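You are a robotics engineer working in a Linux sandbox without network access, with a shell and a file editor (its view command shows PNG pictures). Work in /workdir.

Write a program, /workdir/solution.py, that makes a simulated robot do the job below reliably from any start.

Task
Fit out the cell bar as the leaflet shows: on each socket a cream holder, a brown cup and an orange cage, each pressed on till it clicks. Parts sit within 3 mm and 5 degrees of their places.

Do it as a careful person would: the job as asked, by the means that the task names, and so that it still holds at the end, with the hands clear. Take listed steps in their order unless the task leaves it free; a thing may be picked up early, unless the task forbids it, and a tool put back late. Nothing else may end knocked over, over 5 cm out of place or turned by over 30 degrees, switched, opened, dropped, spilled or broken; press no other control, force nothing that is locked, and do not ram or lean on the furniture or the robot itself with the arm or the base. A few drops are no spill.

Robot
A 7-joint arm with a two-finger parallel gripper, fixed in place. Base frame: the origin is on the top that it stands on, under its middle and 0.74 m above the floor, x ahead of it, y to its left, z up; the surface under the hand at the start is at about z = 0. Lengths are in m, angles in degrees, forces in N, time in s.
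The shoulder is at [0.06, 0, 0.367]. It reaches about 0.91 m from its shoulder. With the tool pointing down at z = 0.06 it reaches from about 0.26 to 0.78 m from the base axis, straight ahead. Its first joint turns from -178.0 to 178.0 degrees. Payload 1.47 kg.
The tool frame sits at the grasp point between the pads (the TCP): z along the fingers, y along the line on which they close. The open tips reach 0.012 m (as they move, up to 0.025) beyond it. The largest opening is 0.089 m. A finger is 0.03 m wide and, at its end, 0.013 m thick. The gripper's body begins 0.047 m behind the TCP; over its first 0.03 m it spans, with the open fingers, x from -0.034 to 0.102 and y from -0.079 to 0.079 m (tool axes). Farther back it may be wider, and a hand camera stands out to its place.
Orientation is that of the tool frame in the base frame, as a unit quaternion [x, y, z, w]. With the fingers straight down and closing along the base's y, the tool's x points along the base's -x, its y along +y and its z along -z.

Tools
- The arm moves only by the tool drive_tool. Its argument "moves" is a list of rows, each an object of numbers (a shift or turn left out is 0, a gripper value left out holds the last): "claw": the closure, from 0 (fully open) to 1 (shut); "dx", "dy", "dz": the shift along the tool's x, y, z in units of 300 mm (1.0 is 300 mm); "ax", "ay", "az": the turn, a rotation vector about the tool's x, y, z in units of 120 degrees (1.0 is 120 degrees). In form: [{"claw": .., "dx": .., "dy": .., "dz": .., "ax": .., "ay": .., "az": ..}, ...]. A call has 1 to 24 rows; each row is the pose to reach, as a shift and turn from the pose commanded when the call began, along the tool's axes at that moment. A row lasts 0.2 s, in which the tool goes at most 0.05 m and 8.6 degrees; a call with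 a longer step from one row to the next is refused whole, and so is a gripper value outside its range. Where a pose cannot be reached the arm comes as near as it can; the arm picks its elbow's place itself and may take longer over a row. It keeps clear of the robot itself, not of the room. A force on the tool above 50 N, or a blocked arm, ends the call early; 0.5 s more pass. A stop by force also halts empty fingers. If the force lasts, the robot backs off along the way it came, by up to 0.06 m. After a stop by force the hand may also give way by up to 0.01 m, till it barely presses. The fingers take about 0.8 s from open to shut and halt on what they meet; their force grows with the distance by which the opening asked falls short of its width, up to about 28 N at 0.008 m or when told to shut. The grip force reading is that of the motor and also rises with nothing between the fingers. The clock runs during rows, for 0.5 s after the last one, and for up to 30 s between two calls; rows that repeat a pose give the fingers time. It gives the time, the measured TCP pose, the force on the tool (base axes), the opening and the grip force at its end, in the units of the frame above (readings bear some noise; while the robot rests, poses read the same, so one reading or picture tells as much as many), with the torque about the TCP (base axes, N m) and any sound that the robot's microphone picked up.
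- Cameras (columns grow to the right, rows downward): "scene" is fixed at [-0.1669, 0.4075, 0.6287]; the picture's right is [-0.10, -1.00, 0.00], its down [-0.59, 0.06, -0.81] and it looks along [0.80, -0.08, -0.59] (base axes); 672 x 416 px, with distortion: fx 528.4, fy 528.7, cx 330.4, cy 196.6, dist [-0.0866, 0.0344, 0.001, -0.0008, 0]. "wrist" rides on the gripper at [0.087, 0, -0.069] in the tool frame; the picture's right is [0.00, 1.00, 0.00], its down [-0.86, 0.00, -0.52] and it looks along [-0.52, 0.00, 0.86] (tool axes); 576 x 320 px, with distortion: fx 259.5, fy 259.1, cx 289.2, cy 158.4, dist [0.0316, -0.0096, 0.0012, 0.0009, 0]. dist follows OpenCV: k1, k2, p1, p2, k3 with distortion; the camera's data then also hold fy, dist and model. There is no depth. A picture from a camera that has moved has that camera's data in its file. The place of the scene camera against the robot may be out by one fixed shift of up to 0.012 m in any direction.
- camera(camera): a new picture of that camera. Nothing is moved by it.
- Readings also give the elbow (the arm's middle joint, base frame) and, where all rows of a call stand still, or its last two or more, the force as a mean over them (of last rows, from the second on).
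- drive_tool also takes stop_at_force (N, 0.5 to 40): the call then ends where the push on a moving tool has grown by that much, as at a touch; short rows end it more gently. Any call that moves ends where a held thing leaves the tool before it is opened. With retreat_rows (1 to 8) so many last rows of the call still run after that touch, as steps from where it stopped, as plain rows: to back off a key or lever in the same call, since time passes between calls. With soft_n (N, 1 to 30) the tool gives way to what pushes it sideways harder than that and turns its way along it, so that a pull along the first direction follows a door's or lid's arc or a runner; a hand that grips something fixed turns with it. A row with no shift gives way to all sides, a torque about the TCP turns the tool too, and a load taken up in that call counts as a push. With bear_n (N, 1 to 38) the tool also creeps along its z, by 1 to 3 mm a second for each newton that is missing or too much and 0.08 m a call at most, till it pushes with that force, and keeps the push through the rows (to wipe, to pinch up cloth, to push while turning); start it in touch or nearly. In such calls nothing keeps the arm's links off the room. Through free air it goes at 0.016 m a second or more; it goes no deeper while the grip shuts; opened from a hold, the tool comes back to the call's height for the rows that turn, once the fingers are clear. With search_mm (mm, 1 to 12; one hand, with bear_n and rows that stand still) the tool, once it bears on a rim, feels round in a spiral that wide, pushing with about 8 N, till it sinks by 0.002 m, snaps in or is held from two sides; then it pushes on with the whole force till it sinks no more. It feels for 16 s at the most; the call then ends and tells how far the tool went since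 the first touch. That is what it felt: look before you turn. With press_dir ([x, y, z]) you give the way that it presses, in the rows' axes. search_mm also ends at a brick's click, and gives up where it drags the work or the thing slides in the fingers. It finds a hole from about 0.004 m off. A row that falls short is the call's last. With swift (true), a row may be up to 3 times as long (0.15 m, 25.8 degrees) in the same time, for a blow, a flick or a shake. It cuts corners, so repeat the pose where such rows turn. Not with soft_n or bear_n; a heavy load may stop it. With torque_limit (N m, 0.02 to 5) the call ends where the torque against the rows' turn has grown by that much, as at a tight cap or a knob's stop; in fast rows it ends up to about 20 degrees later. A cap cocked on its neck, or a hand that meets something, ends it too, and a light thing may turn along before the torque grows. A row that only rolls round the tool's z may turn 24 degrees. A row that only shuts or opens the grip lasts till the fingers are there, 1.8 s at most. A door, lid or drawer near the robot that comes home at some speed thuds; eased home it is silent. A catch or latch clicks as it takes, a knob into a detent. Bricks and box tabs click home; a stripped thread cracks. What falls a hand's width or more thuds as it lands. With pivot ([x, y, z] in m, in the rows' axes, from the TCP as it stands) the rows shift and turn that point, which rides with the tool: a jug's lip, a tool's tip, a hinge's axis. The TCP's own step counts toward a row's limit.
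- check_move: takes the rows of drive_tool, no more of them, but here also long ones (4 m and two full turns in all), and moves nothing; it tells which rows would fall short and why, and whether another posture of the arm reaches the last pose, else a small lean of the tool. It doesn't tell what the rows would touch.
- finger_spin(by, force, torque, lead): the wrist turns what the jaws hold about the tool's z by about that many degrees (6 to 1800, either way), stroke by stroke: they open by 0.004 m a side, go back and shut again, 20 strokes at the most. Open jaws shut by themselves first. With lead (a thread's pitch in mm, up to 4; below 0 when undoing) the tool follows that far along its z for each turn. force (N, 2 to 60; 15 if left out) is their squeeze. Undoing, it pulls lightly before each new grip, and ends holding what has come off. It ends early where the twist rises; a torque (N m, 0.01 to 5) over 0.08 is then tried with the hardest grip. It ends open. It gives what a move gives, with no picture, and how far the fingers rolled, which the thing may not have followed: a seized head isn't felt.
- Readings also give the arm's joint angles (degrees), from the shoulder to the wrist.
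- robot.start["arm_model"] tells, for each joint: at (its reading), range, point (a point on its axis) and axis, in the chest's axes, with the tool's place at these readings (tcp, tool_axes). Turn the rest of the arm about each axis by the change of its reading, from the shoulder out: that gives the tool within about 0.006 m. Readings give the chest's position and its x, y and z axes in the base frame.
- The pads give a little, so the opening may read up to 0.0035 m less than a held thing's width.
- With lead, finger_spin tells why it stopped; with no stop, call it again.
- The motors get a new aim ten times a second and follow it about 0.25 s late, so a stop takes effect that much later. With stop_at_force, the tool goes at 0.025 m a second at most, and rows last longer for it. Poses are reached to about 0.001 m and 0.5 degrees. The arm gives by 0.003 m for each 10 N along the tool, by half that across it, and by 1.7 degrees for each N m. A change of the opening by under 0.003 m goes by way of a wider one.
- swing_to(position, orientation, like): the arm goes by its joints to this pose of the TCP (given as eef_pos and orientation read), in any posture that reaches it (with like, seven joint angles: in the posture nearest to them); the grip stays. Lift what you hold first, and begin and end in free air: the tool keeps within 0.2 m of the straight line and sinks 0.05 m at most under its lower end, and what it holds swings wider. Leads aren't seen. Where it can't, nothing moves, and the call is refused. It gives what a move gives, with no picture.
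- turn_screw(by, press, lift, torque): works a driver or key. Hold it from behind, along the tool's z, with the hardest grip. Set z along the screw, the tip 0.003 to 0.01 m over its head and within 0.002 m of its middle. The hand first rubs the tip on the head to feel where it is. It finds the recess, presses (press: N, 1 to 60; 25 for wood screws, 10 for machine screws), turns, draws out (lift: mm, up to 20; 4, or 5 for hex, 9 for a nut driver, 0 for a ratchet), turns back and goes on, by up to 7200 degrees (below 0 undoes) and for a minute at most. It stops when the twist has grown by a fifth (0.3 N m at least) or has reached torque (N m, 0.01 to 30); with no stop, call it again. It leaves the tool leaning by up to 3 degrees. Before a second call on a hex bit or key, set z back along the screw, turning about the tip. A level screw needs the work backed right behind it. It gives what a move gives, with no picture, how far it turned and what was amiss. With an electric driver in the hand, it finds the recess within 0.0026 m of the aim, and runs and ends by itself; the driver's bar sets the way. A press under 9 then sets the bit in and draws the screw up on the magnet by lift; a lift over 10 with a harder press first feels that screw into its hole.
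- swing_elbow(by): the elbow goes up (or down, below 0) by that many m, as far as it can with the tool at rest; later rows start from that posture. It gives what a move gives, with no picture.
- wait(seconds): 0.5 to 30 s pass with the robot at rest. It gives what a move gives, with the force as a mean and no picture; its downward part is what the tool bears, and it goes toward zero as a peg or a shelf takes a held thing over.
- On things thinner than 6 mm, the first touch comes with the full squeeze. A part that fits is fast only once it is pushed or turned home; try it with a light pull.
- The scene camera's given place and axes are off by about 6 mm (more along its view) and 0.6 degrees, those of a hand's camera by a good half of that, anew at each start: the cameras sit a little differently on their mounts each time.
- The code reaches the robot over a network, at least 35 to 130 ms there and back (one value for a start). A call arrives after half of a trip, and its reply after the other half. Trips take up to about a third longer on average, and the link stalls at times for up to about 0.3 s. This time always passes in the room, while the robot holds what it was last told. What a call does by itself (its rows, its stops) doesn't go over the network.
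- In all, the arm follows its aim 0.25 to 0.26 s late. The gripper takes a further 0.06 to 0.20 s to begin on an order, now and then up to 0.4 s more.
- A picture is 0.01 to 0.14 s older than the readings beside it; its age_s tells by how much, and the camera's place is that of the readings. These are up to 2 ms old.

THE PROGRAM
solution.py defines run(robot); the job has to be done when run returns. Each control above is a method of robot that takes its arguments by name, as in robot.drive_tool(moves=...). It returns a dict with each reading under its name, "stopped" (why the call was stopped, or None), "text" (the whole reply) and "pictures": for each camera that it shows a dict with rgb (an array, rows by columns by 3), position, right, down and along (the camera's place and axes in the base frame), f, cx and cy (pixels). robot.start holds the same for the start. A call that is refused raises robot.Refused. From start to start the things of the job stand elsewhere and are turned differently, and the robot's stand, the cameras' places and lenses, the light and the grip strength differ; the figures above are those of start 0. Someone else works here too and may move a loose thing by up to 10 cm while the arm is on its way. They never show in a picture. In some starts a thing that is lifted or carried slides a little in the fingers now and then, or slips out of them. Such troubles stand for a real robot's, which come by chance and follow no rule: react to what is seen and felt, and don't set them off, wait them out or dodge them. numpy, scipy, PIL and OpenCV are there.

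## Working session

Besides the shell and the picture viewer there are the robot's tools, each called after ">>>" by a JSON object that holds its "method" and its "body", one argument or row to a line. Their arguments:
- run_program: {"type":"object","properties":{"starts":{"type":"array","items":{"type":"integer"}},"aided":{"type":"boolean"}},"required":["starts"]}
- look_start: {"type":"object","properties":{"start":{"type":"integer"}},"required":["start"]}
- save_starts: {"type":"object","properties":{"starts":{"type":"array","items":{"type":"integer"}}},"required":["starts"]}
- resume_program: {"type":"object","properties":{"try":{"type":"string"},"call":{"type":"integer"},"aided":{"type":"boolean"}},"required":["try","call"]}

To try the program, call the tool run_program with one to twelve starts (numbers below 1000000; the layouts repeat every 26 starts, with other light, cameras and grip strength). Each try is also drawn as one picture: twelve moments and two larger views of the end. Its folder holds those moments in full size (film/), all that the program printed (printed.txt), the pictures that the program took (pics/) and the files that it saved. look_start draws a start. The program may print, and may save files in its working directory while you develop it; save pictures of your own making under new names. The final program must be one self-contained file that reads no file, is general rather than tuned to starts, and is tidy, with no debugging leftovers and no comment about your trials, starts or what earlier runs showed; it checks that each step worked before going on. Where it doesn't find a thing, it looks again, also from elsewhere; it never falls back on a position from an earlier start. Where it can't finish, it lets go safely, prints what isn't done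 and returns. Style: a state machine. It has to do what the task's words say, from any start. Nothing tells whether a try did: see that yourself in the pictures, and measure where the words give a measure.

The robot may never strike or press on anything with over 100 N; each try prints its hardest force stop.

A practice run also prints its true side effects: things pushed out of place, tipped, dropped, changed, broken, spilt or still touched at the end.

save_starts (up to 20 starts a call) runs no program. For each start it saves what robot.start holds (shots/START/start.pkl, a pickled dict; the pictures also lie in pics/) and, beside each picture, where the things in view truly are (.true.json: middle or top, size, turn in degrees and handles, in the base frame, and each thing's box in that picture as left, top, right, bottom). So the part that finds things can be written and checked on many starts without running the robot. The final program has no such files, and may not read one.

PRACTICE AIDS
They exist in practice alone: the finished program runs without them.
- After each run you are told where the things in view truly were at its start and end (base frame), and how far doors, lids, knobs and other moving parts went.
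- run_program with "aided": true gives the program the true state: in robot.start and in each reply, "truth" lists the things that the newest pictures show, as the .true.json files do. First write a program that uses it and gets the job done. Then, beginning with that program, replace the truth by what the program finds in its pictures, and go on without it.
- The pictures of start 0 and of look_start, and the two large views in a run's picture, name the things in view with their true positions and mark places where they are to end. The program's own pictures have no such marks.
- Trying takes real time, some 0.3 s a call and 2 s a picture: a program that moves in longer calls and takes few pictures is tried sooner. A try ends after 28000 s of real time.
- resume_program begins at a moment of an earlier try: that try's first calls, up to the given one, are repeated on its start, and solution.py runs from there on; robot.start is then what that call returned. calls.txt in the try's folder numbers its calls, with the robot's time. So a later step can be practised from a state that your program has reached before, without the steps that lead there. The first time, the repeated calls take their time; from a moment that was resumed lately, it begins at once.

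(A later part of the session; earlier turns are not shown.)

```bash
cd /workdir; cat src/10_head.py src/20_view.py src/30_arm.py src/40_world.py
```

```text
"""Fits out a queen cell bar: five holders, then five cups, then five cages.

Lengths are in metres and angles in degrees, in the robot's base frame.
"""
from dataclasses import dataclass, field
from enum import Enum, auto
from functools import partial
from itertools import chain, product

import cv2
import numpy as np
from scipy.optimize import least_squares
from scipy.spatial.transform import Rotation

UP = np.array([0.0, 0.0, 1.0])


class Trouble(Exception):
    """A step did not work out."""


@dataclass(frozen=True)
class Kind:
    """A sort of part: a body of revolution that stands on its foot."""
    name: str
    radius: float
    height: float
    rings: tuple      # (height, radius) of the circles that span its outline
    meets: float      # height of its foot where it first meets what it goes on
    seat: float       # height of its foot when it is home
    grip: float       # height of the fingertips over its foot
    sway: float       # from this lean it still falls back onto its foot
    warmth: tuple     # red over blue at the place of its top on a socket: without it, and with it
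    marks: tuple      # pairs of a brighter and a darker circle that tell its foot from its top


HOLDER = Kind("holder", 0.0094, 0.016, rings=((0, 0.0094), (0.016, 0.0094)), meets=0.043, seat=0.036, grip=0.004, sway=32,
              warmth=(0.45, 0.34), marks=(((0, 0.0066), (0, 0.005)), ((0.016, 0.0053), (0.016, 0.0037))))
CUP = Kind("cup", 0.006, 0.015, rings=((0, 0.0032), (0.0055, 0.006), (0.015, 0.006)), meets=0.052, seat=0.0465, grip=0.0075,
           sway=20, warmth=(0.38, 0.6), marks=(((0.015, 0.0054), (0.015, 0.0035)),))
CAGE = Kind("cage", 0.0134, 0.068, rings=((0, 0.013), (0.068, 0.0134)), meets=0.0615, seat=0.0305, grip=0.044, sway=6,
            warmth=(0.72, 1.05),
            marks=(((0, 0.0122), (0, 0.008)), ((0.007, 0.0134), (0.013, 0.0134)), ((0.009, 0.0134), (0.015, 0.0134))))
KINDS = (HOLDER, CUP, CAGE)

SOCKETS = 0.05 * np.arange(-2, 3)            # their places along the bar
SOCKET_RINGS = ((0.028, 0.0135), (0.0305, 0.0135), (0.036, 0.010), (0.043, 0.005))
BOARD = (0.17, 0.035, 0.016)                 # half length, half width, top
STRIP = (0.144, 0.014, 0.028)
CLAMPS = (0.166, 0.014, 0.034)
CLAMPED = 0.132                              # this far along the bar the clamps begin
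LEAFLET = (0.21, 0.195, 0.265)               # half width, depth, top
LEAFLET_LEAN = np.radians(30)
LEAFLET_FACE = np.array([0, -np.cos(LEAFLET_LEAN), np.sin(LEAFLET_LEAN)])
PLATE = ((-0.14, -0.131, 0.07), (0.141, 0.215, 0.106))       # the plate that the robot stands on
POSTS = (((0, 0, 0), 0.112, 0.07), ((0.06, 0, 0.27), 0.052, 0.17), ((0.06, 0, 0.1), 0.065, 0.02),
         ((-0.10, 0.17, 0.5), 0.04, 0.4))    # middle, radius and half height of the round things by it
FENCE = (0.52, 0.3)                          # this far along the bar begin other people's things, at most so high
FULL_GAP = 0.089
EMPTY = 0.002                                # fingers that close this far hold nothing


def heading(angle):
    """The level unit vector at this angle from the base's x."""
    a = np.radians(angle)
    return np.stack([np.cos(a), np.sin(a), np.zeros_like(a)], -1)


def bearing(vector):
    return np.degrees(np.arctan2(vector[..., 1], vector[..., 0]))


def wrap(angle):
    return (angle + 180) % 360 - 180


def unit(vectors):
    return vectors / (np.linalg.norm(vectors, axis=-1, keepdims=True) + 1e-12)


def at_height(point, z):
    return np.array([point[0], point[1], z], float)


def apart(a, b):
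    """The level distance between two points."""
    return float(np.hypot(a[0] - b[0], a[1] - b[1]))


@dataclass
class Frame:
    """A place and a turn on the table."""
    origin: np.ndarray
    angle: float

    @property
    def axes(self):
        return np.array([heading(self.angle), heading(self.angle + 90), UP])

    def to_base(self, points):
        return np.asarray(points, float) @ self.axes + self.origin

    def to_local(self, points):
        return (np.asarray(points, float) - self.origin) @ self.axes.T


# ---------------------------------------------------------------- pictures

def ramp(values, zero, one):
    return np.clip((values - zero) / (one - zero), 0, 1)


class View:
    """A picture with its camera. Colours are log ratios against the green table."""

    def __init__(self, picture, mount=None):
        self.rgb = np.asarray(picture["rgb"], np.float32)
        self.focal = np.array([picture["f"], picture.get("fy", picture["f"])], float)
        self.centre = np.array([picture["cx"], picture["cy"]], float)
        self.lens = np.array(picture.get("dist", np.zeros(5)), float)
        self.given_eye = np.array(picture["position"], float)
        u, _, vt = np.linalg.svd([picture["right"], picture["down"], picture["along"]])
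        self.given_axes = u @ vt
        self.remount(np.zeros(6) if mount is None else mount)

        logs = np.log(cv2.GaussianBlur(self.rgb, (0, 0), 0.6) + 4)
        red, blue = logs[..., 0] - logs[..., 1], logs[..., 2] - logs[..., 1]
        green = (red + blue < -0.2) & (red < 0) & (blue < 0) & (self.rgb[..., 1] > 30)
        if green.sum() < 500:
            green[:] = True
        self.red = red - np.median(red[green])
        self.blue = blue - np.median(blue[green])
        self.light = logs[..., 1] - np.median(logs[..., 1][green])
        self.table = (self.red < 0.12) & (self.red + self.blue < 0.16) & (self.blue > -0.2)
        self.covered = np.zeros(self.rgb.shape[:2], np.uint8)
        self.bar = self.leaflet = None
        self.plain = self.table
        self.tints = {HOLDER: ramp(self.red, 0.08, 0.16) * ramp(self.red, 0.42, 0.34) * ramp(self.light, -1.3, -0.9),
                      CUP: ramp(self.red, 0.15, 0.4),
                      CAGE: ramp(self.red, 0.25, 0.5) * ramp(self.blue, -0.1, -0.3)}

    def shape(self, points, margin):
        """The pixels that a convex thing fills."""
        mask = np.zeros_like(self.covered)
        points = points.reshape(-1, 3)
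        points = points[(points - self.eye) @ self.axes[2] > 0.01]
        if len(points):
            hull = cv2.convexHull(self.project(points).round().astype(np.int32))
            cv2.polylines(cv2.fillConvexPoly(mask, hull, 1), [hull], True, 1, 2 * margin)
        return mask

    def cover(self, points, margin):
        """Marks the picture as hidden behind a convex thing."""
        self.covered |= self.shape(points, margin)

    def allow_for(self, bar, leaflet):
        """Takes the bar and the leaflet as further grounds: before them, colours have to be clearer to count."""
        self.bar, self.leaflet = bar, leaflet
        board = np.any([self.shape(bar.to_base(box_skin((-x, -y, 0), (x, y, top), 0.03)), 2) for x, y, top in (BOARD, CLAMPS)], axis=0)
        self.add_ground(board, ramp(self.red, 0.33, 0.29) * ramp(self.blue, 0.13, 0.08) * ramp(self.blue, -0.3, -0.2))
        if leaflet:
            x, y, z = box_skin((-LEAFLET[0], -0.01, 0), (LEAFLET[0], 0, LEAFLET[2]), 0.03).T
            sheet = self.shape(leaflet.to_base(np.c_[x, y + z * np.tan(LEAFLET_LEAN), z]), 2) > 0
            white = self.blue[sheet & (self.paper() > 0.5)]
            if len(white):
                self.add_ground(sheet, ramp(self.blue - np.median(white), -0.015, -0.045))

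    def add_ground(self, ground, cream):
        ruddy = ramp(self.red - 0.5 * self.blue, 0.6, 0.72)
        for kind, clear in ((HOLDER, cream), (CUP, ruddy), (CAGE, ruddy)):
            self.tints[kind] = self.tints[kind] * np.where(ground, clear, 1).astype(np.float32)
        self.plain = self.plain | ground

    def in_the_open(self):
        """The pixels that are neither hidden nor part of some large thing."""
        size = int(0.09 * self.focal[0] / self.eye[2])
        shown = self.covered == 0
        return shown & (cv2.blur((shown & ~self.plain).astype(np.float32), (size, size)) < 0.45)

    def hides(self, points):
        """Which of these points lie behind the bar or the leaflet."""
        hidden = np.zeros(points.shape[:-1], bool)
        if self.bar:
            local, eye = self.bar.to_local(points), self.bar.to_local(self.eye)
            for x, y, top in (BOARD, CLAMPS[:2] + STRIP[2:]):
                share = (top - local[..., 2:]) / np.maximum(eye[2] - local[..., 2:], 1e-3)
                hidden |= (share[..., 0] > 0.01) & np.all(np.abs(local + share * (eye - local))[..., :2] < (x, y), axis=-1)
        if self.leaflet:
            local, eye = self.leaflet.to_local(points), self.leaflet.to_local(self.eye)
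            share = local @ LEAFLET_FACE / ((local - eye) @ LEAFLET_FACE + 1e-9)
            x, _, z = np.moveaxis(local + share[..., None] * (eye - local), -1, 0)
            hidden |= (share > 0.04) & (share < 1) & (np.abs(x) < LEAFLET[0]) & (z < LEAFLET[2])
        return hidden

    def remount(self, mount):
        """Corrects the camera's pose by a shift and a turn along its own axes."""
        self.eye = self.given_eye + mount[:3] @ self.given_axes
        self.axes = Rotation.from_rotvec(mount[3:]).as_matrix() @ self.given_axes

    def project(self, points):
        local = (np.asarray(points) - self.eye) @ self.axes.T
        depth = np.maximum(local[..., 2], 1e-4)
        x, y = np.clip(local[..., 0] / depth, -1.7, 1.7), np.clip(local[..., 1] / depth, -1.7, 1.7)
        k1, k2, p1, p2, k3 = self.lens
        r2 = x * x + y * y
        gain = 1 + r2 * (k1 + r2 * (k2 + r2 * k3))
        bent = np.stack([x * gain + 2 * p1 * x * y + p2 * (r2 + 2 * x * x),
                         y * gain + 2 * p2 * x * y + p1 * (r2 + 2 * y * y)], -1)
        return bent * self.focal + self.centre

    def onto_plane(self, pixels, z):
        """The points at height z that these pixels show."""
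        matrix = np.array([[self.focal[0], 0, self.centre[0]], [0, self.focal[1], self.centre[1]], [0, 0, 1]])
        flat = cv2.undistortPoints(np.asarray(pixels, float).reshape(-1, 1, 2), matrix, self.lens)[:, 0]
        rays = np.c_[flat, np.ones(len(flat))] @ self.axes
        return self.eye + rays * ((z - self.eye[2]) / np.minimum(rays[:, 2], -1e-3))[:, None]

    def pick(self, image, pixels, order=cv2.INTER_LINEAR):
        """The image's values at these pixels; nan where they are hidden or outside."""
        grid = pixels.astype(np.float32).reshape(-1, pixels.shape[-2], 2)
        values = cv2.remap(np.asarray(image, np.float32), grid, None, order, borderMode=cv2.BORDER_REPLICATE)
        hidden = cv2.remap(self.covered, grid, None, cv2.INTER_NEAREST, borderValue=1)
        return np.where(hidden, np.nan, values).reshape(pixels.shape[:-1])

    def sample(self, image, points):
        return np.where(self.hides(points), np.nan, self.pick(image, self.project(points)))

    def wood(self):
        return (self.red > 0.27) & (self.blue > -0.42)

    def paper(self):
        return ((self.red > 0.12) & (self.red < 0.36) & (np.abs(self.blue) < 0.13)) * ramp(self.light, -0.7, 0.1)


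def plane_grid(frame, half_x, half_y, step, z):
    x = step * np.arange(-round(half_x / step), round(half_x / step) + 1)
    y = step * np.arange(-round(half_y / step), round(half_y / step) + 1)
    return frame.to_base(np.stack(np.broadcast_arrays(x[None, :], y[:, None], z), -1))


def best_fit(grid, patches, angles):
    """Lays a pattern on maps of a grid; gives the best (score, Frame).

    Each patch is (map, weight, rectangles), a rectangle being (x0, x1, y0, y1).
    """
    step = np.linalg.norm(grid[0, 1] - grid[0, 0])
    grid_angle = bearing(grid[0, 1] - grid[0, 0])
    reach = max(np.hypot(max(-r[0], r[1]), max(-r[2], r[3])) for _, _, rs in patches for r in rs)
    span = plane_grid(Frame(np.zeros(3), 0.0), reach, reach, step, 0.0)
    best = (-np.inf, None)
    for angle in angles:
        x, y, _ = np.moveaxis(Frame(np.zeros(3), angle - grid_angle).to_local(span), -1, 0)
        score = 0
        for values, weight, rectangles in patches:
            kernel = np.any([(x >= a) & (x <= b) & (y >= c) & (y <= d) for a, b, c, d in rectangles], axis=0)
            score = score + weight * cv2.filter2D(np.nan_to_num(values).astype(np.float32), -1,
                                                  kernel / kernel.sum(), borderType=cv2.BORDER_CONSTANT)
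        peak = np.unravel_index(np.argmax(score), score.shape)
        if score[peak] > best[0]:
            best = (float(score[peak]), Frame(at_height(grid[peak], 0), float(angle)))
    return best


def spot_bar(view):
    """The bar's rough place: a long brown board with table all round it."""
    grid = plane_grid(Frame(np.array([0.2, 0.0, 0.0]), 0.0), 0.7, 0.85, 0.005, BOARD[2])
    wood, table = view.sample(view.wood(), grid), view.sample(view.table, grid)
    length, width, _ = BOARD
    body = [(-length, length, -width, width)]
    around = [(-length, length, width + 0.02, width + 0.04), (-length, length, -width - 0.04, -width - 0.02)]
    ends = [(length + 0.005, length + 0.035, -width, width), (-length - 0.035, -length - 0.005, -width, width)]
    score, frame = best_fit(grid, [(wood, 0.55, body), (table, 0.3, around), (table, 0.15, ends)],
                            np.arange(0, 180, 3))
    return frame if score > 0.72 else None


def spot_leaflet(views, around, reach, angles):
    """The leaflet's foot: a straight edge with table before it and paper behind (+y)."""
    grid = plane_grid(around, reach, reach, 0.005, 0.0)
    table = np.max([np.nan_to_num(v.sample(v.table, grid)) for v in views], axis=0)
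    paper = np.max([np.nan_to_num(v.sample(v.paper(), grid)) for v in views], axis=0) * (1 - table)
    half = LEAFLET[0]
    sides = [(half, half + 0.04, 0, 0.025), (-half - 0.04, -half, 0, 0.025)]
    patches = [(paper, 0.55, [(-half, half, 0, 0.04)]), (table, 0.35, [(-half, half, -0.03, 0)]), (table, 0.1, sides)]
    _, frame = best_fit(grid, patches, angles)
    score, frame = best_fit(grid, patches, frame.angle + np.arange(-3, 4))
    return frame if score > 0.5 else None


def find_sockets(view, rough):
    """The bar's place to a few millimetres: five dark discs on a pale strip."""
    grid = plane_grid(rough, 0.23, 0.09, 0.002, STRIP[2])
    light = np.clip(view.sample(view.light, grid), -0.6, 0.4)
    table = view.sample(view.table, grid)
    discs = [(x - 0.01, x + 0.01, -0.01, 0.01) for x in SOCKETS]
    between = [(x + 0.017, x + 0.033, -0.012, 0.012) for x in np.r_[SOCKETS[0] - 0.05, SOCKETS]]
    flanks = [(-0.14, 0.14, 0.018, 0.028), (-0.14, 0.14, -0.028, -0.018)]
    board = [(-BOARD[0], BOARD[0], -0.025, 0.025)]
    patches = [(light, 1, between), (light, -0.6, discs), (light, -0.4, flanks), (table, -1, board)]
    score, frame = best_fit(grid, patches, rough.angle + np.arange(-9, 9.1, 0.75))
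    return frame if score > 0.3 else None


# ---------------------------------------------------------------- the arm's shape and reach

def tool_axes(yaw, tilt):
    """Fingers down, the camera towards `yaw`, leaning by `tilt` (above 0 the camera is on top)."""
    yaw, tilt = np.broadcast_arrays(np.asarray(yaw, float), np.radians(tilt))
    out, sin, cos = heading(yaw), np.sin(tilt)[..., None], np.cos(tilt)[..., None]
    return np.stack([out * cos + UP * sin, heading(yaw - 90), out * sin - UP * cos], -1)


def tip_reach(gap):
    """How far the fingertips stand beyond the TCP at this opening."""
    return np.sqrt(0.055 ** 2 - (gap / 2 - 0.009) ** 2) - 0.0305


def box_skin(low, high, step):
    ticks = [np.linspace(a, b, max(2, int(np.ceil((b - a) / step)) + 1)) for a, b in zip(low, high)]
    points = np.stack(np.meshgrid(*ticks, indexing="ij"), -1).reshape(-1, 3)
    return points[np.any(np.isclose(points, low) | np.isclose(points, high), axis=1)]


def finger_points(gap):
    """Points on the two fingers, in the tool's frame."""
    return np.array([(x * wide, side * (gap / 2 + y * thick), tip_reach(gap) - back) for back, wide, thick in FINGER
                     for side in (-1, 1) for x in (-1, -0.5, 0, 0.5, 1) for y in (0, 0.5, 1)])


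FINGER = ((0, 0.0155, 0.013), (0.008, 0.0155, 0.013), (0.018, 0.0155, 0.013), (0.028, 0.0155, 0.019),
          (0.038, 0.0155, 0.027), (0.046, 0.02, 0.038), (0.06, 0.02, 0.04))       # from the tip; half width; thickness
PALM = np.vstack([box_skin((-0.036, -0.055, -0.22), (0.036, 0.055, -0.047), 0.022),    # housing
                  box_skin((-0.012, -0.085, -0.10), (0.012, 0.085, -0.047), 0.018),    # knuckles
                  box_skin((-0.062, -0.02, -0.14), (-0.036, 0.02, -0.09), 0.02),       # box at the back
                  box_skin((0.068, -0.017, -0.105), (0.108, 0.017, -0.058), 0.014)])   # camera
BALLS = np.array([0.068, 0.068, 0.08, 0.05, 0.05, 0.05, 0.05, 0.05])                   # radii, from the wrist to the elbow


class Linkage:
    """The arm's joints, worked on many postures at once."""

    def __init__(self, start):
        model, chest = start["arm_model"], np.array(start["chest position"])
        self.given = np.radians(model["at"])
        self.limits = np.radians(np.array(model["range"]) + [3, -3])
        self.points = np.array(model["point"]) + chest
        self.axes = np.array(model["axis"]) / np.linalg.norm(model["axis"], axis=1, keepdims=True)
        self.tcp = np.array(model["tcp"]) + chest
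        self.tool = np.array(model["tool_axes"]).T
        self.shoulder = self.points[1]

    def forward(self, joints):
        """TCP, tool axes, joint points and joint axes for postures in radians."""
        turn, shift = np.tile(np.eye(3), (len(joints), 1, 1)), np.zeros((len(joints), 3))
        points, axes = [], []
        for point, axis, angle in zip(self.points, self.axes, (joints - self.given).T):
            points.append(turn @ point + shift)
            axes.append(turn @ axis)
            turn = turn @ Rotation.from_rotvec(angle[:, None] * axis).as_matrix()
            shift = points[-1] - turn @ point
        return turn @ self.tcp + shift, turn @ self.tool, np.stack(points, 1), np.stack(axes, 1)

    def solve(self, positions, axes, seeds=None):
        """Elbow-up postures for tool poses, and which poses are in reach."""
        if seeds is None:
            around = bearing(positions - 0.25 * axes[:, :, 2] - self.shoulder)
            seeds = np.tile([0.0, 25, 0, 115, 0, 40, 0], (len(positions), 1))
            seeds[:, 0], seeds[:, 6] = around, wrap(around - bearing(axes[:, :, 1]) - 90)
            seeds = np.radians(seeds)
        joints = np.clip(seeds, *self.limits.T)
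        straight = np.array([0, 0, 4e-5, 0, 2e-6, 0, 0])
        for _ in range(30):
            tcp, tool, points, hinges = self.forward(joints)
            miss = np.c_[positions - tcp, 0.2 * Rotation.from_matrix(axes @ tool.transpose(0, 2, 1)).as_rotvec()]
            slopes = np.concatenate([np.cross(hinges, tcp[:, None] - points), 0.2 * hinges], axis=2)
            normal = slopes @ slopes.transpose(0, 2, 1) + np.diag(straight + 1e-4)
            step = np.linalg.solve(normal, slopes @ miss[..., None] - (straight * joints)[..., None])[..., 0]
            step /= np.maximum(1, np.abs(step).max(axis=1, keepdims=True) / 0.35)
            joints = np.clip(joints + step, *self.limits.T)
            if np.abs(step).max() < 1e-3:
                break
        span = np.linalg.norm(points[:, 5] - self.shoulder, axis=1)
        return joints, (np.linalg.norm(miss, axis=1) < 0.001) & (span < 0.642) & (span > 0.145)

    def forearm(self, joints):
        """Centres of the balls that cover the wrist and the forearm."""
        _, tool, points, _ = self.forward(joints)
        wrist = points[:, 6:7] - np.array([[0.045], [0.095]]) * tool[:, None, :, 2]
        share = np.linspace(0, 1, 6)[:, None]
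        return np.concatenate([wrist, points[:, 5:6] * (1 - share) + points[:, 3:4] * share], axis=1)


# ---------------------------------------------------------------- what stands on the table

@dataclass(eq=False)
class Part:
    """A loose part: the middle of its axis, and the way from its foot to its top."""
    kind: Kind
    centre: np.ndarray
    axis: np.ndarray = field(default_factory=UP.copy)
    doubtful: bool = True         # it has to be studied before it is taken
    studied: bool = False         # it has been looked at closely from all sides

    @property
    def upright(self):
        return self.axis[2] > 0.9

    @property
    def lying(self):
        return abs(self.axis[2]) < 0.5

    def outline(self, count=16, rings=None):
        """Points round its rings, one row a ring."""
        across = unit(np.cross(self.axis, [0.6, 0.8, 0] if abs(self.axis[2]) > 0.7 else UP))
        ring = heading(np.arange(count) * 360 / count)[:, :2] @ [across, np.cross(self.axis, across)]
        return np.array([self.centre + (h - self.kind.height / 2) * self.axis + r * ring for h, r in rings or self.kind.rings])

    def flipped(self):
        return Part(self.kind, self.centre, -self.axis)

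    def settled(self):
        """How it comes to rest when it is let go at the table."""
        if abs(self.axis[2]) > 0.8:
            return Part(self.kind, at_height(self.centre, self.kind.height / 2), UP * np.sign(self.axis[2]))
        return Part(self.kind, at_height(self.centre, self.kind.radius), unit(at_height(self.axis, 0)))


def rod_distance(points, centre, axis, radius, half_length):
    offset = points - centre
    along = offset @ axis
    across = np.sqrt(np.maximum(np.einsum("...i,...i", offset, offset) - along ** 2, 0))
    return np.maximum(across - radius, np.abs(along) - half_length)


def box_distance(points, low, high):
    outside = np.maximum(np.asarray(low) - points, points - np.asarray(high))
    return np.maximum(np.maximum(outside[..., 0], outside[..., 1]), outside[..., 2])


class World:
    """The bar, the leaflet and the parts as last seen."""

    def __init__(self):
        self.bar = None
        self.leaflet = None
        self.leaflet_doubt = 0.03
        self.parts = []
        self.table = np.zeros((0, 3))         # places that are known to be on the table
        self.handled = set()                  # the kinds of which a part has been lost or put down
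        self.fitted = [0] * len(SOCKETS)      # how many parts each socket carries

    def socket(self, index):
        return self.bar.to_base([SOCKETS[index], 0, 0])

    def along_bar(self):
        """The bearing of the bar's end that points away from the robot."""
        return self.bar.angle + 180 * (abs(wrap(self.bar.angle - bearing(self.bar.origin))) > 90)

    def fixed_distance(self, points):
        """From the robot's stand, its posts, the leaflet and the rest of the room."""
        gaps = [box_distance(points, *PLATE)] + [rod_distance(points, middle, UP, *size) for middle, *size in POSTS]
        if self.bar:
            gaps.append(np.maximum(FENCE[0] - np.abs(self.bar.to_local(points)[..., 0]), points[..., 2] - FENCE[1]))
        if self.leaflet:
            local = self.leaflet.to_local(points)
            face, (x, y, z) = local @ LEAFLET_FACE, np.moveaxis(local, -1, 0)
            doubt = self.leaflet_doubt - 0.011 * ramp(z, 0.04, 0.02)       # fingertips may brush its foot
            gaps.append(np.max([face, np.abs(x) - LEAFLET[0] - 0.035, y - LEAFLET[1], z - LEAFLET[2]], axis=0) - doubt)
        return np.min(gaps, axis=0)

    def bar_distance(self, points):
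        """From the board, the strip and its clamps."""
        local = self.bar.to_local(points)
        boxes = [box_distance(local, (-x, -y, -1), (x, y, top)) for x, y, top in (BOARD, STRIP)]
        return np.min(boxes + [box_distance(np.abs(local), (CLAMPED, -1, -1), CLAMPS)], axis=0)

    def stack(self, index):
        """The radius and the top of what stands on a socket."""
        kind = KINDS[self.fitted[index] - 1]
        if not self.fitted[index]:
            return 0.011, SOCKET_RINGS[-1][0]
        return max(kind.radius, 0.011), kind.seat + kind.height

    def floor(self, points):
        """The height of what lies under these points."""
        local = np.abs(self.bar.to_local(points))
        board, strip, clamps = (top * np.all(local[..., :2] < (x, y), axis=-1) for x, y, top in (BOARD, STRIP, CLAMPS))
        return np.max([board, strip, clamps * (local[..., 0] > CLAMPED)], axis=0)

    def distance(self, points, skip=None, within=0.04):
        """From everything but the table, true up to `within`; `skip` is a part or a socket's index to leave out."""
        gaps = self.fixed_distance(points)
        low = points[..., 2] < CAGE.meets + CAGE.height + within
        points, near = points[low], gaps[low]
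        rods = [(p.centre, p.axis, p.kind.radius, p.kind.height / 2) for p in self.parts if p is not skip]
        if self.bar:
            near = np.minimum(near, self.bar_distance(points))
            rods += [(self.socket(k), UP, *self.stack(k)) for k in range(len(SOCKETS)) if k != skip]
        for centre, axis, radius, half_length in rods if len(points) else ():
            if box_distance(at_height(centre, points[0, 2]), points.min(0), points.max(0)) < within + CAGE.height / 2:
                near = np.minimum(near, rod_distance(points, centre, axis, radius, half_length))
        gaps[low] = near
        return gaps
```

```bash
cd /workdir; cat src/45_edges.py src/46_find.py
```

```text
# ---------------------------------------------------------------- exact places from edges

@dataclass
class Edges:
    """Points on a thing, and the edge found for each in a picture."""
    view: View
    points: np.ndarray
    pixels: np.ndarray
    normals: np.ndarray

    def misses(self, points):
        return np.sum((self.view.project(points) - self.pixels) * self.normals, axis=1)


def rim(view, points, count=48):
    """Evenly spread points on the outline of a convex thing, with their outward normals in the picture."""
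    points = points.reshape(-1, 3)
    pixels = view.project(points)
    order = cv2.convexHull(pixels.astype(np.float32), returnPoints=False)[:, 0]
    order = np.r_[order, order[0]]
    way = np.r_[0, np.cumsum(np.linalg.norm(np.diff(pixels[order], axis=0), axis=1))]
    marks = np.linspace(0, way[-1], count, endpoint=False)
    spread = np.stack([np.interp(marks, way, column) for column in points[order].T], -1)
    pixels = view.project(spread)
    tangents = np.roll(pixels, -1, 0) - np.roll(pixels, 1, 0)
    normals = tangents[:, ::-1] * [1, -1] / (np.linalg.norm(tangents, axis=1, keepdims=True) + 1e-9)
    return spread, normals * np.sign(np.sum(normals * (pixels - pixels.mean(0))))


def trace(view, image, points, normals, reach, least_fall):
    """Looks along each normal, `reach` pixels either way, for where the image falls most steeply."""
    offsets = np.arange(-reach - 0.5, reach + 0.51, 0.25)
    start = view.project(points)
    fall = -np.gradient(view.pick(image, start[:, None] + offsets[:, None] * normals[:, None], cv2.INTER_CUBIC), axis=1) * 4
    fall = cv2.GaussianBlur(fall, (5, 1), 1.2)
    seen = ~np.isnan(fall).any(axis=1) & ~view.hides(points)
    peak = np.argmax(np.nan_to_num(fall), axis=1)
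    rows, peak_in = np.arange(len(peak)), np.clip(peak, 1, len(offsets) - 2)
    before, top, after = (fall[rows, peak_in + k] for k in (-1, 0, 1))
    good = seen & (peak == peak_in) & (top > least_fall)
    exact = offsets[peak_in] + 0.125 * (before - after) / np.minimum(before - 2 * top + after, -1e-9)
    return Edges(view, points[good], (start + exact[:, None] * normals)[good], normals[good])


def circle(centre, radius, count=48):
    return centre + radius * heading(np.arange(count) * 360 / count)


def socket_edges(view, bar, index, reach):
    """A bare socket's outline, where the pale strip lies behind it."""
    foot = bar.to_base([SOCKETS[index], 0, 0])
    points, normals = rim(view, np.array([circle(foot + z * UP, r) for z, r in SOCKET_RINGS]))
    behind = bar.to_local(view.onto_plane(view.project(points), STRIP[2]))
    keep = (np.abs(behind[:, 1]) < 0.0115) & (points[:, 2] < 0.032)
    return trace(view, -np.exp(view.light), points[keep], normals[keep], reach, 0.08) if keep.any() else None


def part_edges(view, part, reach):
    """The edges that show a part best: a standing holder's bright top, else its coloured outline."""
    if part.kind is HOLDER and abs(part.axis[2]) > 0.9:
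        top = circle(part.centre + UP * HOLDER.height / 2, HOLDER.radius)
        return trace(view, np.exp(view.light), *rim(view, top), reach, 0.06)
    return trace(view, np.minimum(view.red, 0.3 if part.kind is HOLDER else 0.9), *rim(view, part.outline(32)), reach, 0.025)


def lenient(misses, scale):
    """Shrinks the misses that are much larger than `scale`, so that false edges count for little."""
    return np.sign(misses) * scale * np.sqrt(np.log1p((misses / scale) ** 2))


def calibrate(views, bar, mount):
    """Finds the wrist camera's true mounting together with the bar's exact place, from the bare sockets."""
    for reach in (4, 2.5, 1.5):
        sockets = [e for v in views for k in range(len(SOCKETS)) if (e := socket_edges(v, bar, k, reach))]
        if sum(len(e.points) for e in sockets) < 60:
            raise Trouble("the sockets' edges do not show")

        def misses(x, bar=bar, sockets=sockets, scale=0.15 * reach):
            for view in views:
                view.remount(x[:6])
            moved = Frame(bar.origin + at_height(x[6:8], 0), bar.angle + np.degrees(x[8]))
            out = [e.misses(moved.to_base(bar.to_local(e.points))) - x[9] for e in sockets]
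            return np.r_[lenient(np.concatenate(out), scale), x[:6] / 0.01, x[9]]

        x = least_squares(misses, np.r_[mount, np.zeros(4)], x_scale=[1e-3] * 3 + [3e-3] * 3 + [1e-3, 1e-3, 1e-2, 1], max_nfev=25).x
        miss = np.median(np.abs(misses(x)))
        mount, bar = x[:6], Frame(bar.origin + at_height(x[6:8], 0), bar.angle + np.degrees(x[8]))
    if miss > 0.3 or np.linalg.norm(mount[:3]) > 0.025 or np.linalg.norm(mount[3:]) > np.radians(2.5):
        raise Trouble("the pictures of the sockets do not agree")
    return mount, bar


# ---------------------------------------------------------------- finding the loose parts

def contour(view, kind, centres, axes):
    """For parts placed so: points on their outlines as this view sees them, and the outward ways."""
    ray = unit(centres - view.eye)
    side = unit(np.cross(ray, axes) + 1e-9)
    lengthwise = np.cross(side, ray)
    turns = np.radians([0, 30, 60, 88, -30, -60, -88])
    outward = np.cos(turns)[:, None] * lengthwise[:, None] + np.sin(turns)[:, None] * side[:, None]
    radial = unit(outward - np.sum(outward * axes[:, None], -1, keepdims=True) * axes[:, None])
    half = axes[:, None] * kind.height / 2
    top, foot = half + kind.radius * radial, -half - kind.rings[0][1] * radial
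    flank = np.array([-0.2, 0.4])[:, None] * half + kind.radius * side[:, None]
    points = np.concatenate([top, foot, flank, flank - 2 * kind.radius * side[:, None]], axis=1)
    ways = np.concatenate([outward, -outward] + [s * side[:, None] for s in (1, 1, -1, -1)], axis=1)
    return centres[:, None] + points, ways


def mean_shown(values):
    """The mean of each row, or nan where much of the row is hidden."""
    shown = np.mean(~np.isnan(values), axis=-1)
    return np.where(shown > 0.65, np.nan_to_num(values).mean(axis=-1) / np.maximum(shown, 0.65), np.nan)


def likeness(views, kind, centres, axes):
    """How well the outlines of parts placed so match the pictures: 1 at best, nan where none shows them."""
    scores = []
    for view in views:
        points, ways = contour(view, kind, centres, axes)
        margin = (0.0012 + 1.2 * np.linalg.norm(centres - view.eye, axis=1) / view.focal[0])[:, None, None]
        core = 0.7 * centres[:, None] + 0.3 * points[:, ::2]
        inner = view.sample(view.tints[kind], np.concatenate([points - margin * ways, core], axis=1))
        outer = view.pick((1 - view.tints[kind]) * (1 + view.plain) / 2, view.project(points + margin * ways))
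        scores.append(mean_shown(inner) + mean_shown(outer) - 1)
    count = np.sum(~np.isnan(scores), axis=0)
    return np.where(count > 0, np.nansum(scores, axis=0) / (count + 0.05), np.nan)


def match(views, part):
    return likeness(views, part.kind, part.centre[None], part.axis[None])[0]


def markedness(views, part):
    """How clearly the pictures show a part's marks where it has them."""
    falls = [0.0]
    for mark in part.kind.marks:
        rings = part.outline(24, mark)
        end = {0: -1, part.kind.height: 1}.get(mark[0][0])
        normals = end * part.axis if end else unit(rings[0] - rings[0].mean(axis=0))
        for view in views:
            bright, dark = view.sample(view.light, rings)
            falls += list((bright - dark)[np.sum(unit(view.eye - rings[0]) * normals, axis=1) > 0.45])
    return np.nanmean(np.clip(falls, -0.7, 0.7))


def fitness(views, world, part):
    """How likely it is that a part stands or lies just so; one that has not been handled is hardly on its head."""
    odds = 0.03 if part.upright else 0 if part.lying or part.kind in world.handled else -0.15
    return np.nan_to_num(match(views, part)) + 0.3 * markedness(views, part) + odds


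def tinted_spots(views, kind, z):
    """Places at height z that have the kind's colour in most pictures that show them."""
    spots = [np.zeros((0, 3))]
    for view in views:
        core = cv2.erode((view.tints[kind] > 0.5).astype(np.uint8), np.ones((3, 3), np.uint8))
        rows, columns = np.nonzero(core & view.in_the_open())
        if len(rows):
            spots.append(view.onto_plane(np.c_[columns, rows], z))
    step = 0.003 if kind is CAGE else 0.0015
    spots = np.unique(np.round(np.vstack(spots)[:, :2] / step), axis=0) * step
    spots = np.c_[spots, np.full(len(spots), z)][np.hypot(*spots.T) < 1.0]
    spots = spots[::len(spots) // 30000 + 1]
    votes = [np.nan_to_num(view.sample(view.tints[kind], spots[None])[0] - 0.5) for view in views if len(spots)]
    return spots[np.sum(votes, axis=0) > 0] if votes else spots


def placings(views, world, kind):
    """Centres and axes worth trying for parts of a kind: standing or lying, on the table or on the bar."""
    centres, axes = [], []
    lying = heading(np.arange(0, 180, 10 if kind is CAGE else 30))
    for floor in (0, BOARD[2], STRIP[2]):
        for height, ways in ((kind.height / 2, [UP]), (kind.radius, lying)):
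            spots = tinted_spots(views, kind, floor + height)
            spots = spots[(world.floor(spots) == floor) & (world.fixed_distance(spots) > 0)]
            spots = spots[::len(spots) // 1500 + 1]
            centres += [spots] * len(ways)
            axes += [np.tile(way, (len(spots), 1)) for way in ways]
    return centres, axes


def spot_parts(views, world, kind):
    """The parts of a kind that the pictures show. Each is then marked as hiding what lies behind it."""
    centres, axes = placings(views, world, kind)
    scores = np.concatenate([np.nan_to_num(likeness(views, kind, c, a)) if len(c) else [] for c, a in zip(centres, axes)])
    centres, axes = np.vstack(centres), np.vstack(axes)
    scores -= 0.03 * (world.floor(centres) > 0)
    parts = []
    while len(scores) and scores.max() > 0.55:
        best = np.argmax(scores)
        near = rod_distance(centres, centres[best], axes[best], kind.radius, kind.height / 2) < 0.8 * kind.radius
        rivals = [np.argmax(scores * group) for group in (near & (axes[:, 2] > 0), near & (axes[:, 2] == 0))]
        guesses = [Part(kind, centres[k], axes[k]) for k in rivals if near[k] and scores[k] > 0.3]
        guesses = [g for g in guesses + [g.flipped() for g in guesses] if sharpen(views, g) < 1 and match(views, g) > 0.5]
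        scores[near] = 0
        if guesses:
            parts.append(max(guesses, key=lambda guess: fitness(views, world, guess)))
            cover_parts(views, parts[-1:], 1)
    return parts


def sharpen(views, part):
    """Moves a part onto its edges; gives their median miss in pixels."""
    miss = np.inf
    for reach in (4, 2):
        edges = [e for view in views if len((e := part_edges(view, part, reach)).points) > 20]
        if not edges:
            return np.inf

        def misses(x, edges=edges):
            turn = Rotation.from_rotvec(x[2] * part.lying * UP)
            out = [e.misses(turn.apply(e.points - part.centre) + part.centre + at_height(x, 0) / 1000) - x[3] for e in edges]
            return np.concatenate(out + [x * [0.1, 0.1, 1, 1]])

        fit = least_squares(misses, np.zeros(4), loss="cauchy", f_scale=0.2 * reach, x_scale=[1, 1, 0.1, 1], max_nfev=15)
        part.centre = part.centre + at_height(fit.x, 0) / 1000
        part.axis = Rotation.from_rotvec(fit.x[2] * UP).apply(part.axis)
        miss = float(np.median(np.abs(fit.fun)))
    return miss


def vanished(views, part):
    """Whether a picture shows bare table where the part should be."""
    core = 0.5 * (part.outline(6).reshape(1, -1, 3) + part.centre)
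    return any(np.mean(view.sample(view.table, core) > 0.5) > 0.6 for view in views)


def confirm(views, part):
    """Sets a known part's place more exactly; False if the pictures speak against it."""
    if np.isnan(match(views, part)):
        return True
    closer = Part(part.kind, part.centre, part.axis)
    if not (sharpen(views, closer) < 1 and match(views, closer) > 0.55):
        return False
    part.centre = closer.centre
    return True


def cover_parts(views, parts, margin=2):
    for view in views:
        for part in parts:
            view.cover(part.outline(), margin)


def update_parts(views, world, target=None):
    """Strikes out the parts that have gone, checks the target part and adds new ones."""
    for view in views:
        view.cover(box_skin(*PLATE, 0.02), 2)
        for index in range(len(SOCKETS)):
            radius, top = world.stack(index)
            view.cover(np.array([circle(world.socket(index) + z * UP, radius, 12) for z in (STRIP[2], top)]), 1)
    world.parts = [part for part in world.parts if not vanished(views, part)]
    cover_parts(views, [part for part in world.parts if not part.doubtful and part is not target])
    if target in world.parts:
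        target.doubtful = not (target.studied or confirm(views, target))
        cover_parts(views, [target])
    for kind in (CAGE, HOLDER, CUP):
        cover_parts(views, [part for part in world.parts if part.doubtful and part.kind is kind])
        if min(world.fitted) <= KINDS.index(kind):
            world.parts += spot_parts(views, world, kind)


def shows_on_socket(views, world, index, kind):
    """Whether a socket carries a part of the kind; None unless the pictures agree on it."""
    top = world.socket(index) + UP * (kind.seat + kind.height)
    disc = np.vstack([circle(top, share * kind.radius, 12) for share in (0.3, 0.6, 0.85)])[None]
    signs = [ramp(mean_shown(view.sample(view.red - view.blue, disc))[0], *kind.warmth) for view in views]
    verdicts = {bool(sign > 0.5) for sign in signs if not np.isnan(sign)}
    return verdicts.pop() if len(verdicts) == 1 else None


def cage_on_socket(views, world, index):
    """A cage that has come down on a socket, straight or aslant; or None."""
    lean, yaw, shift, z = (a.ravel() for a in np.meshgrid(np.arange(0, 61, 4), np.arange(0, 360, 12), np.arange(-2, 3) * 0.004,
                                                          np.arange(CAGE.seat, CAGE.meets + 0.005, 0.004)))
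    axes = -tool_axes(yaw, lean)[:, :, 2]
    centres = world.socket(index) + shift[:, None] * heading(yaw) + z[:, None] * UP + axes * CAGE.height / 2
    scores = np.nan_to_num(likeness(views, CAGE, centres, axes))
    best = np.argmax(scores)
    return Part(CAGE, centres[best], axes[best], doubtful=False, studied=True) if scores[best] > 0.6 else None


def find_table(views, world):
    """Places on the table that are well away from its edges and from large things."""
    grid = plane_grid(world.bar, 0.5, 0.5, 0.01, 0.0)
    table = np.max([np.nan_to_num(view.sample(view.table, grid)) for view in views], axis=0) > 0.5
    table |= (world.distance(grid) < 0.015) & (world.fixed_distance(grid) > 0.015)
    table = cv2.medianBlur(table.astype(np.uint8), 3)
    margins = 0.01 * cv2.distanceTransform(np.pad(table, 1), cv2.DIST_L2, 5)[1:-1, 1:-1]
    return grid[margins > 0.045]
```

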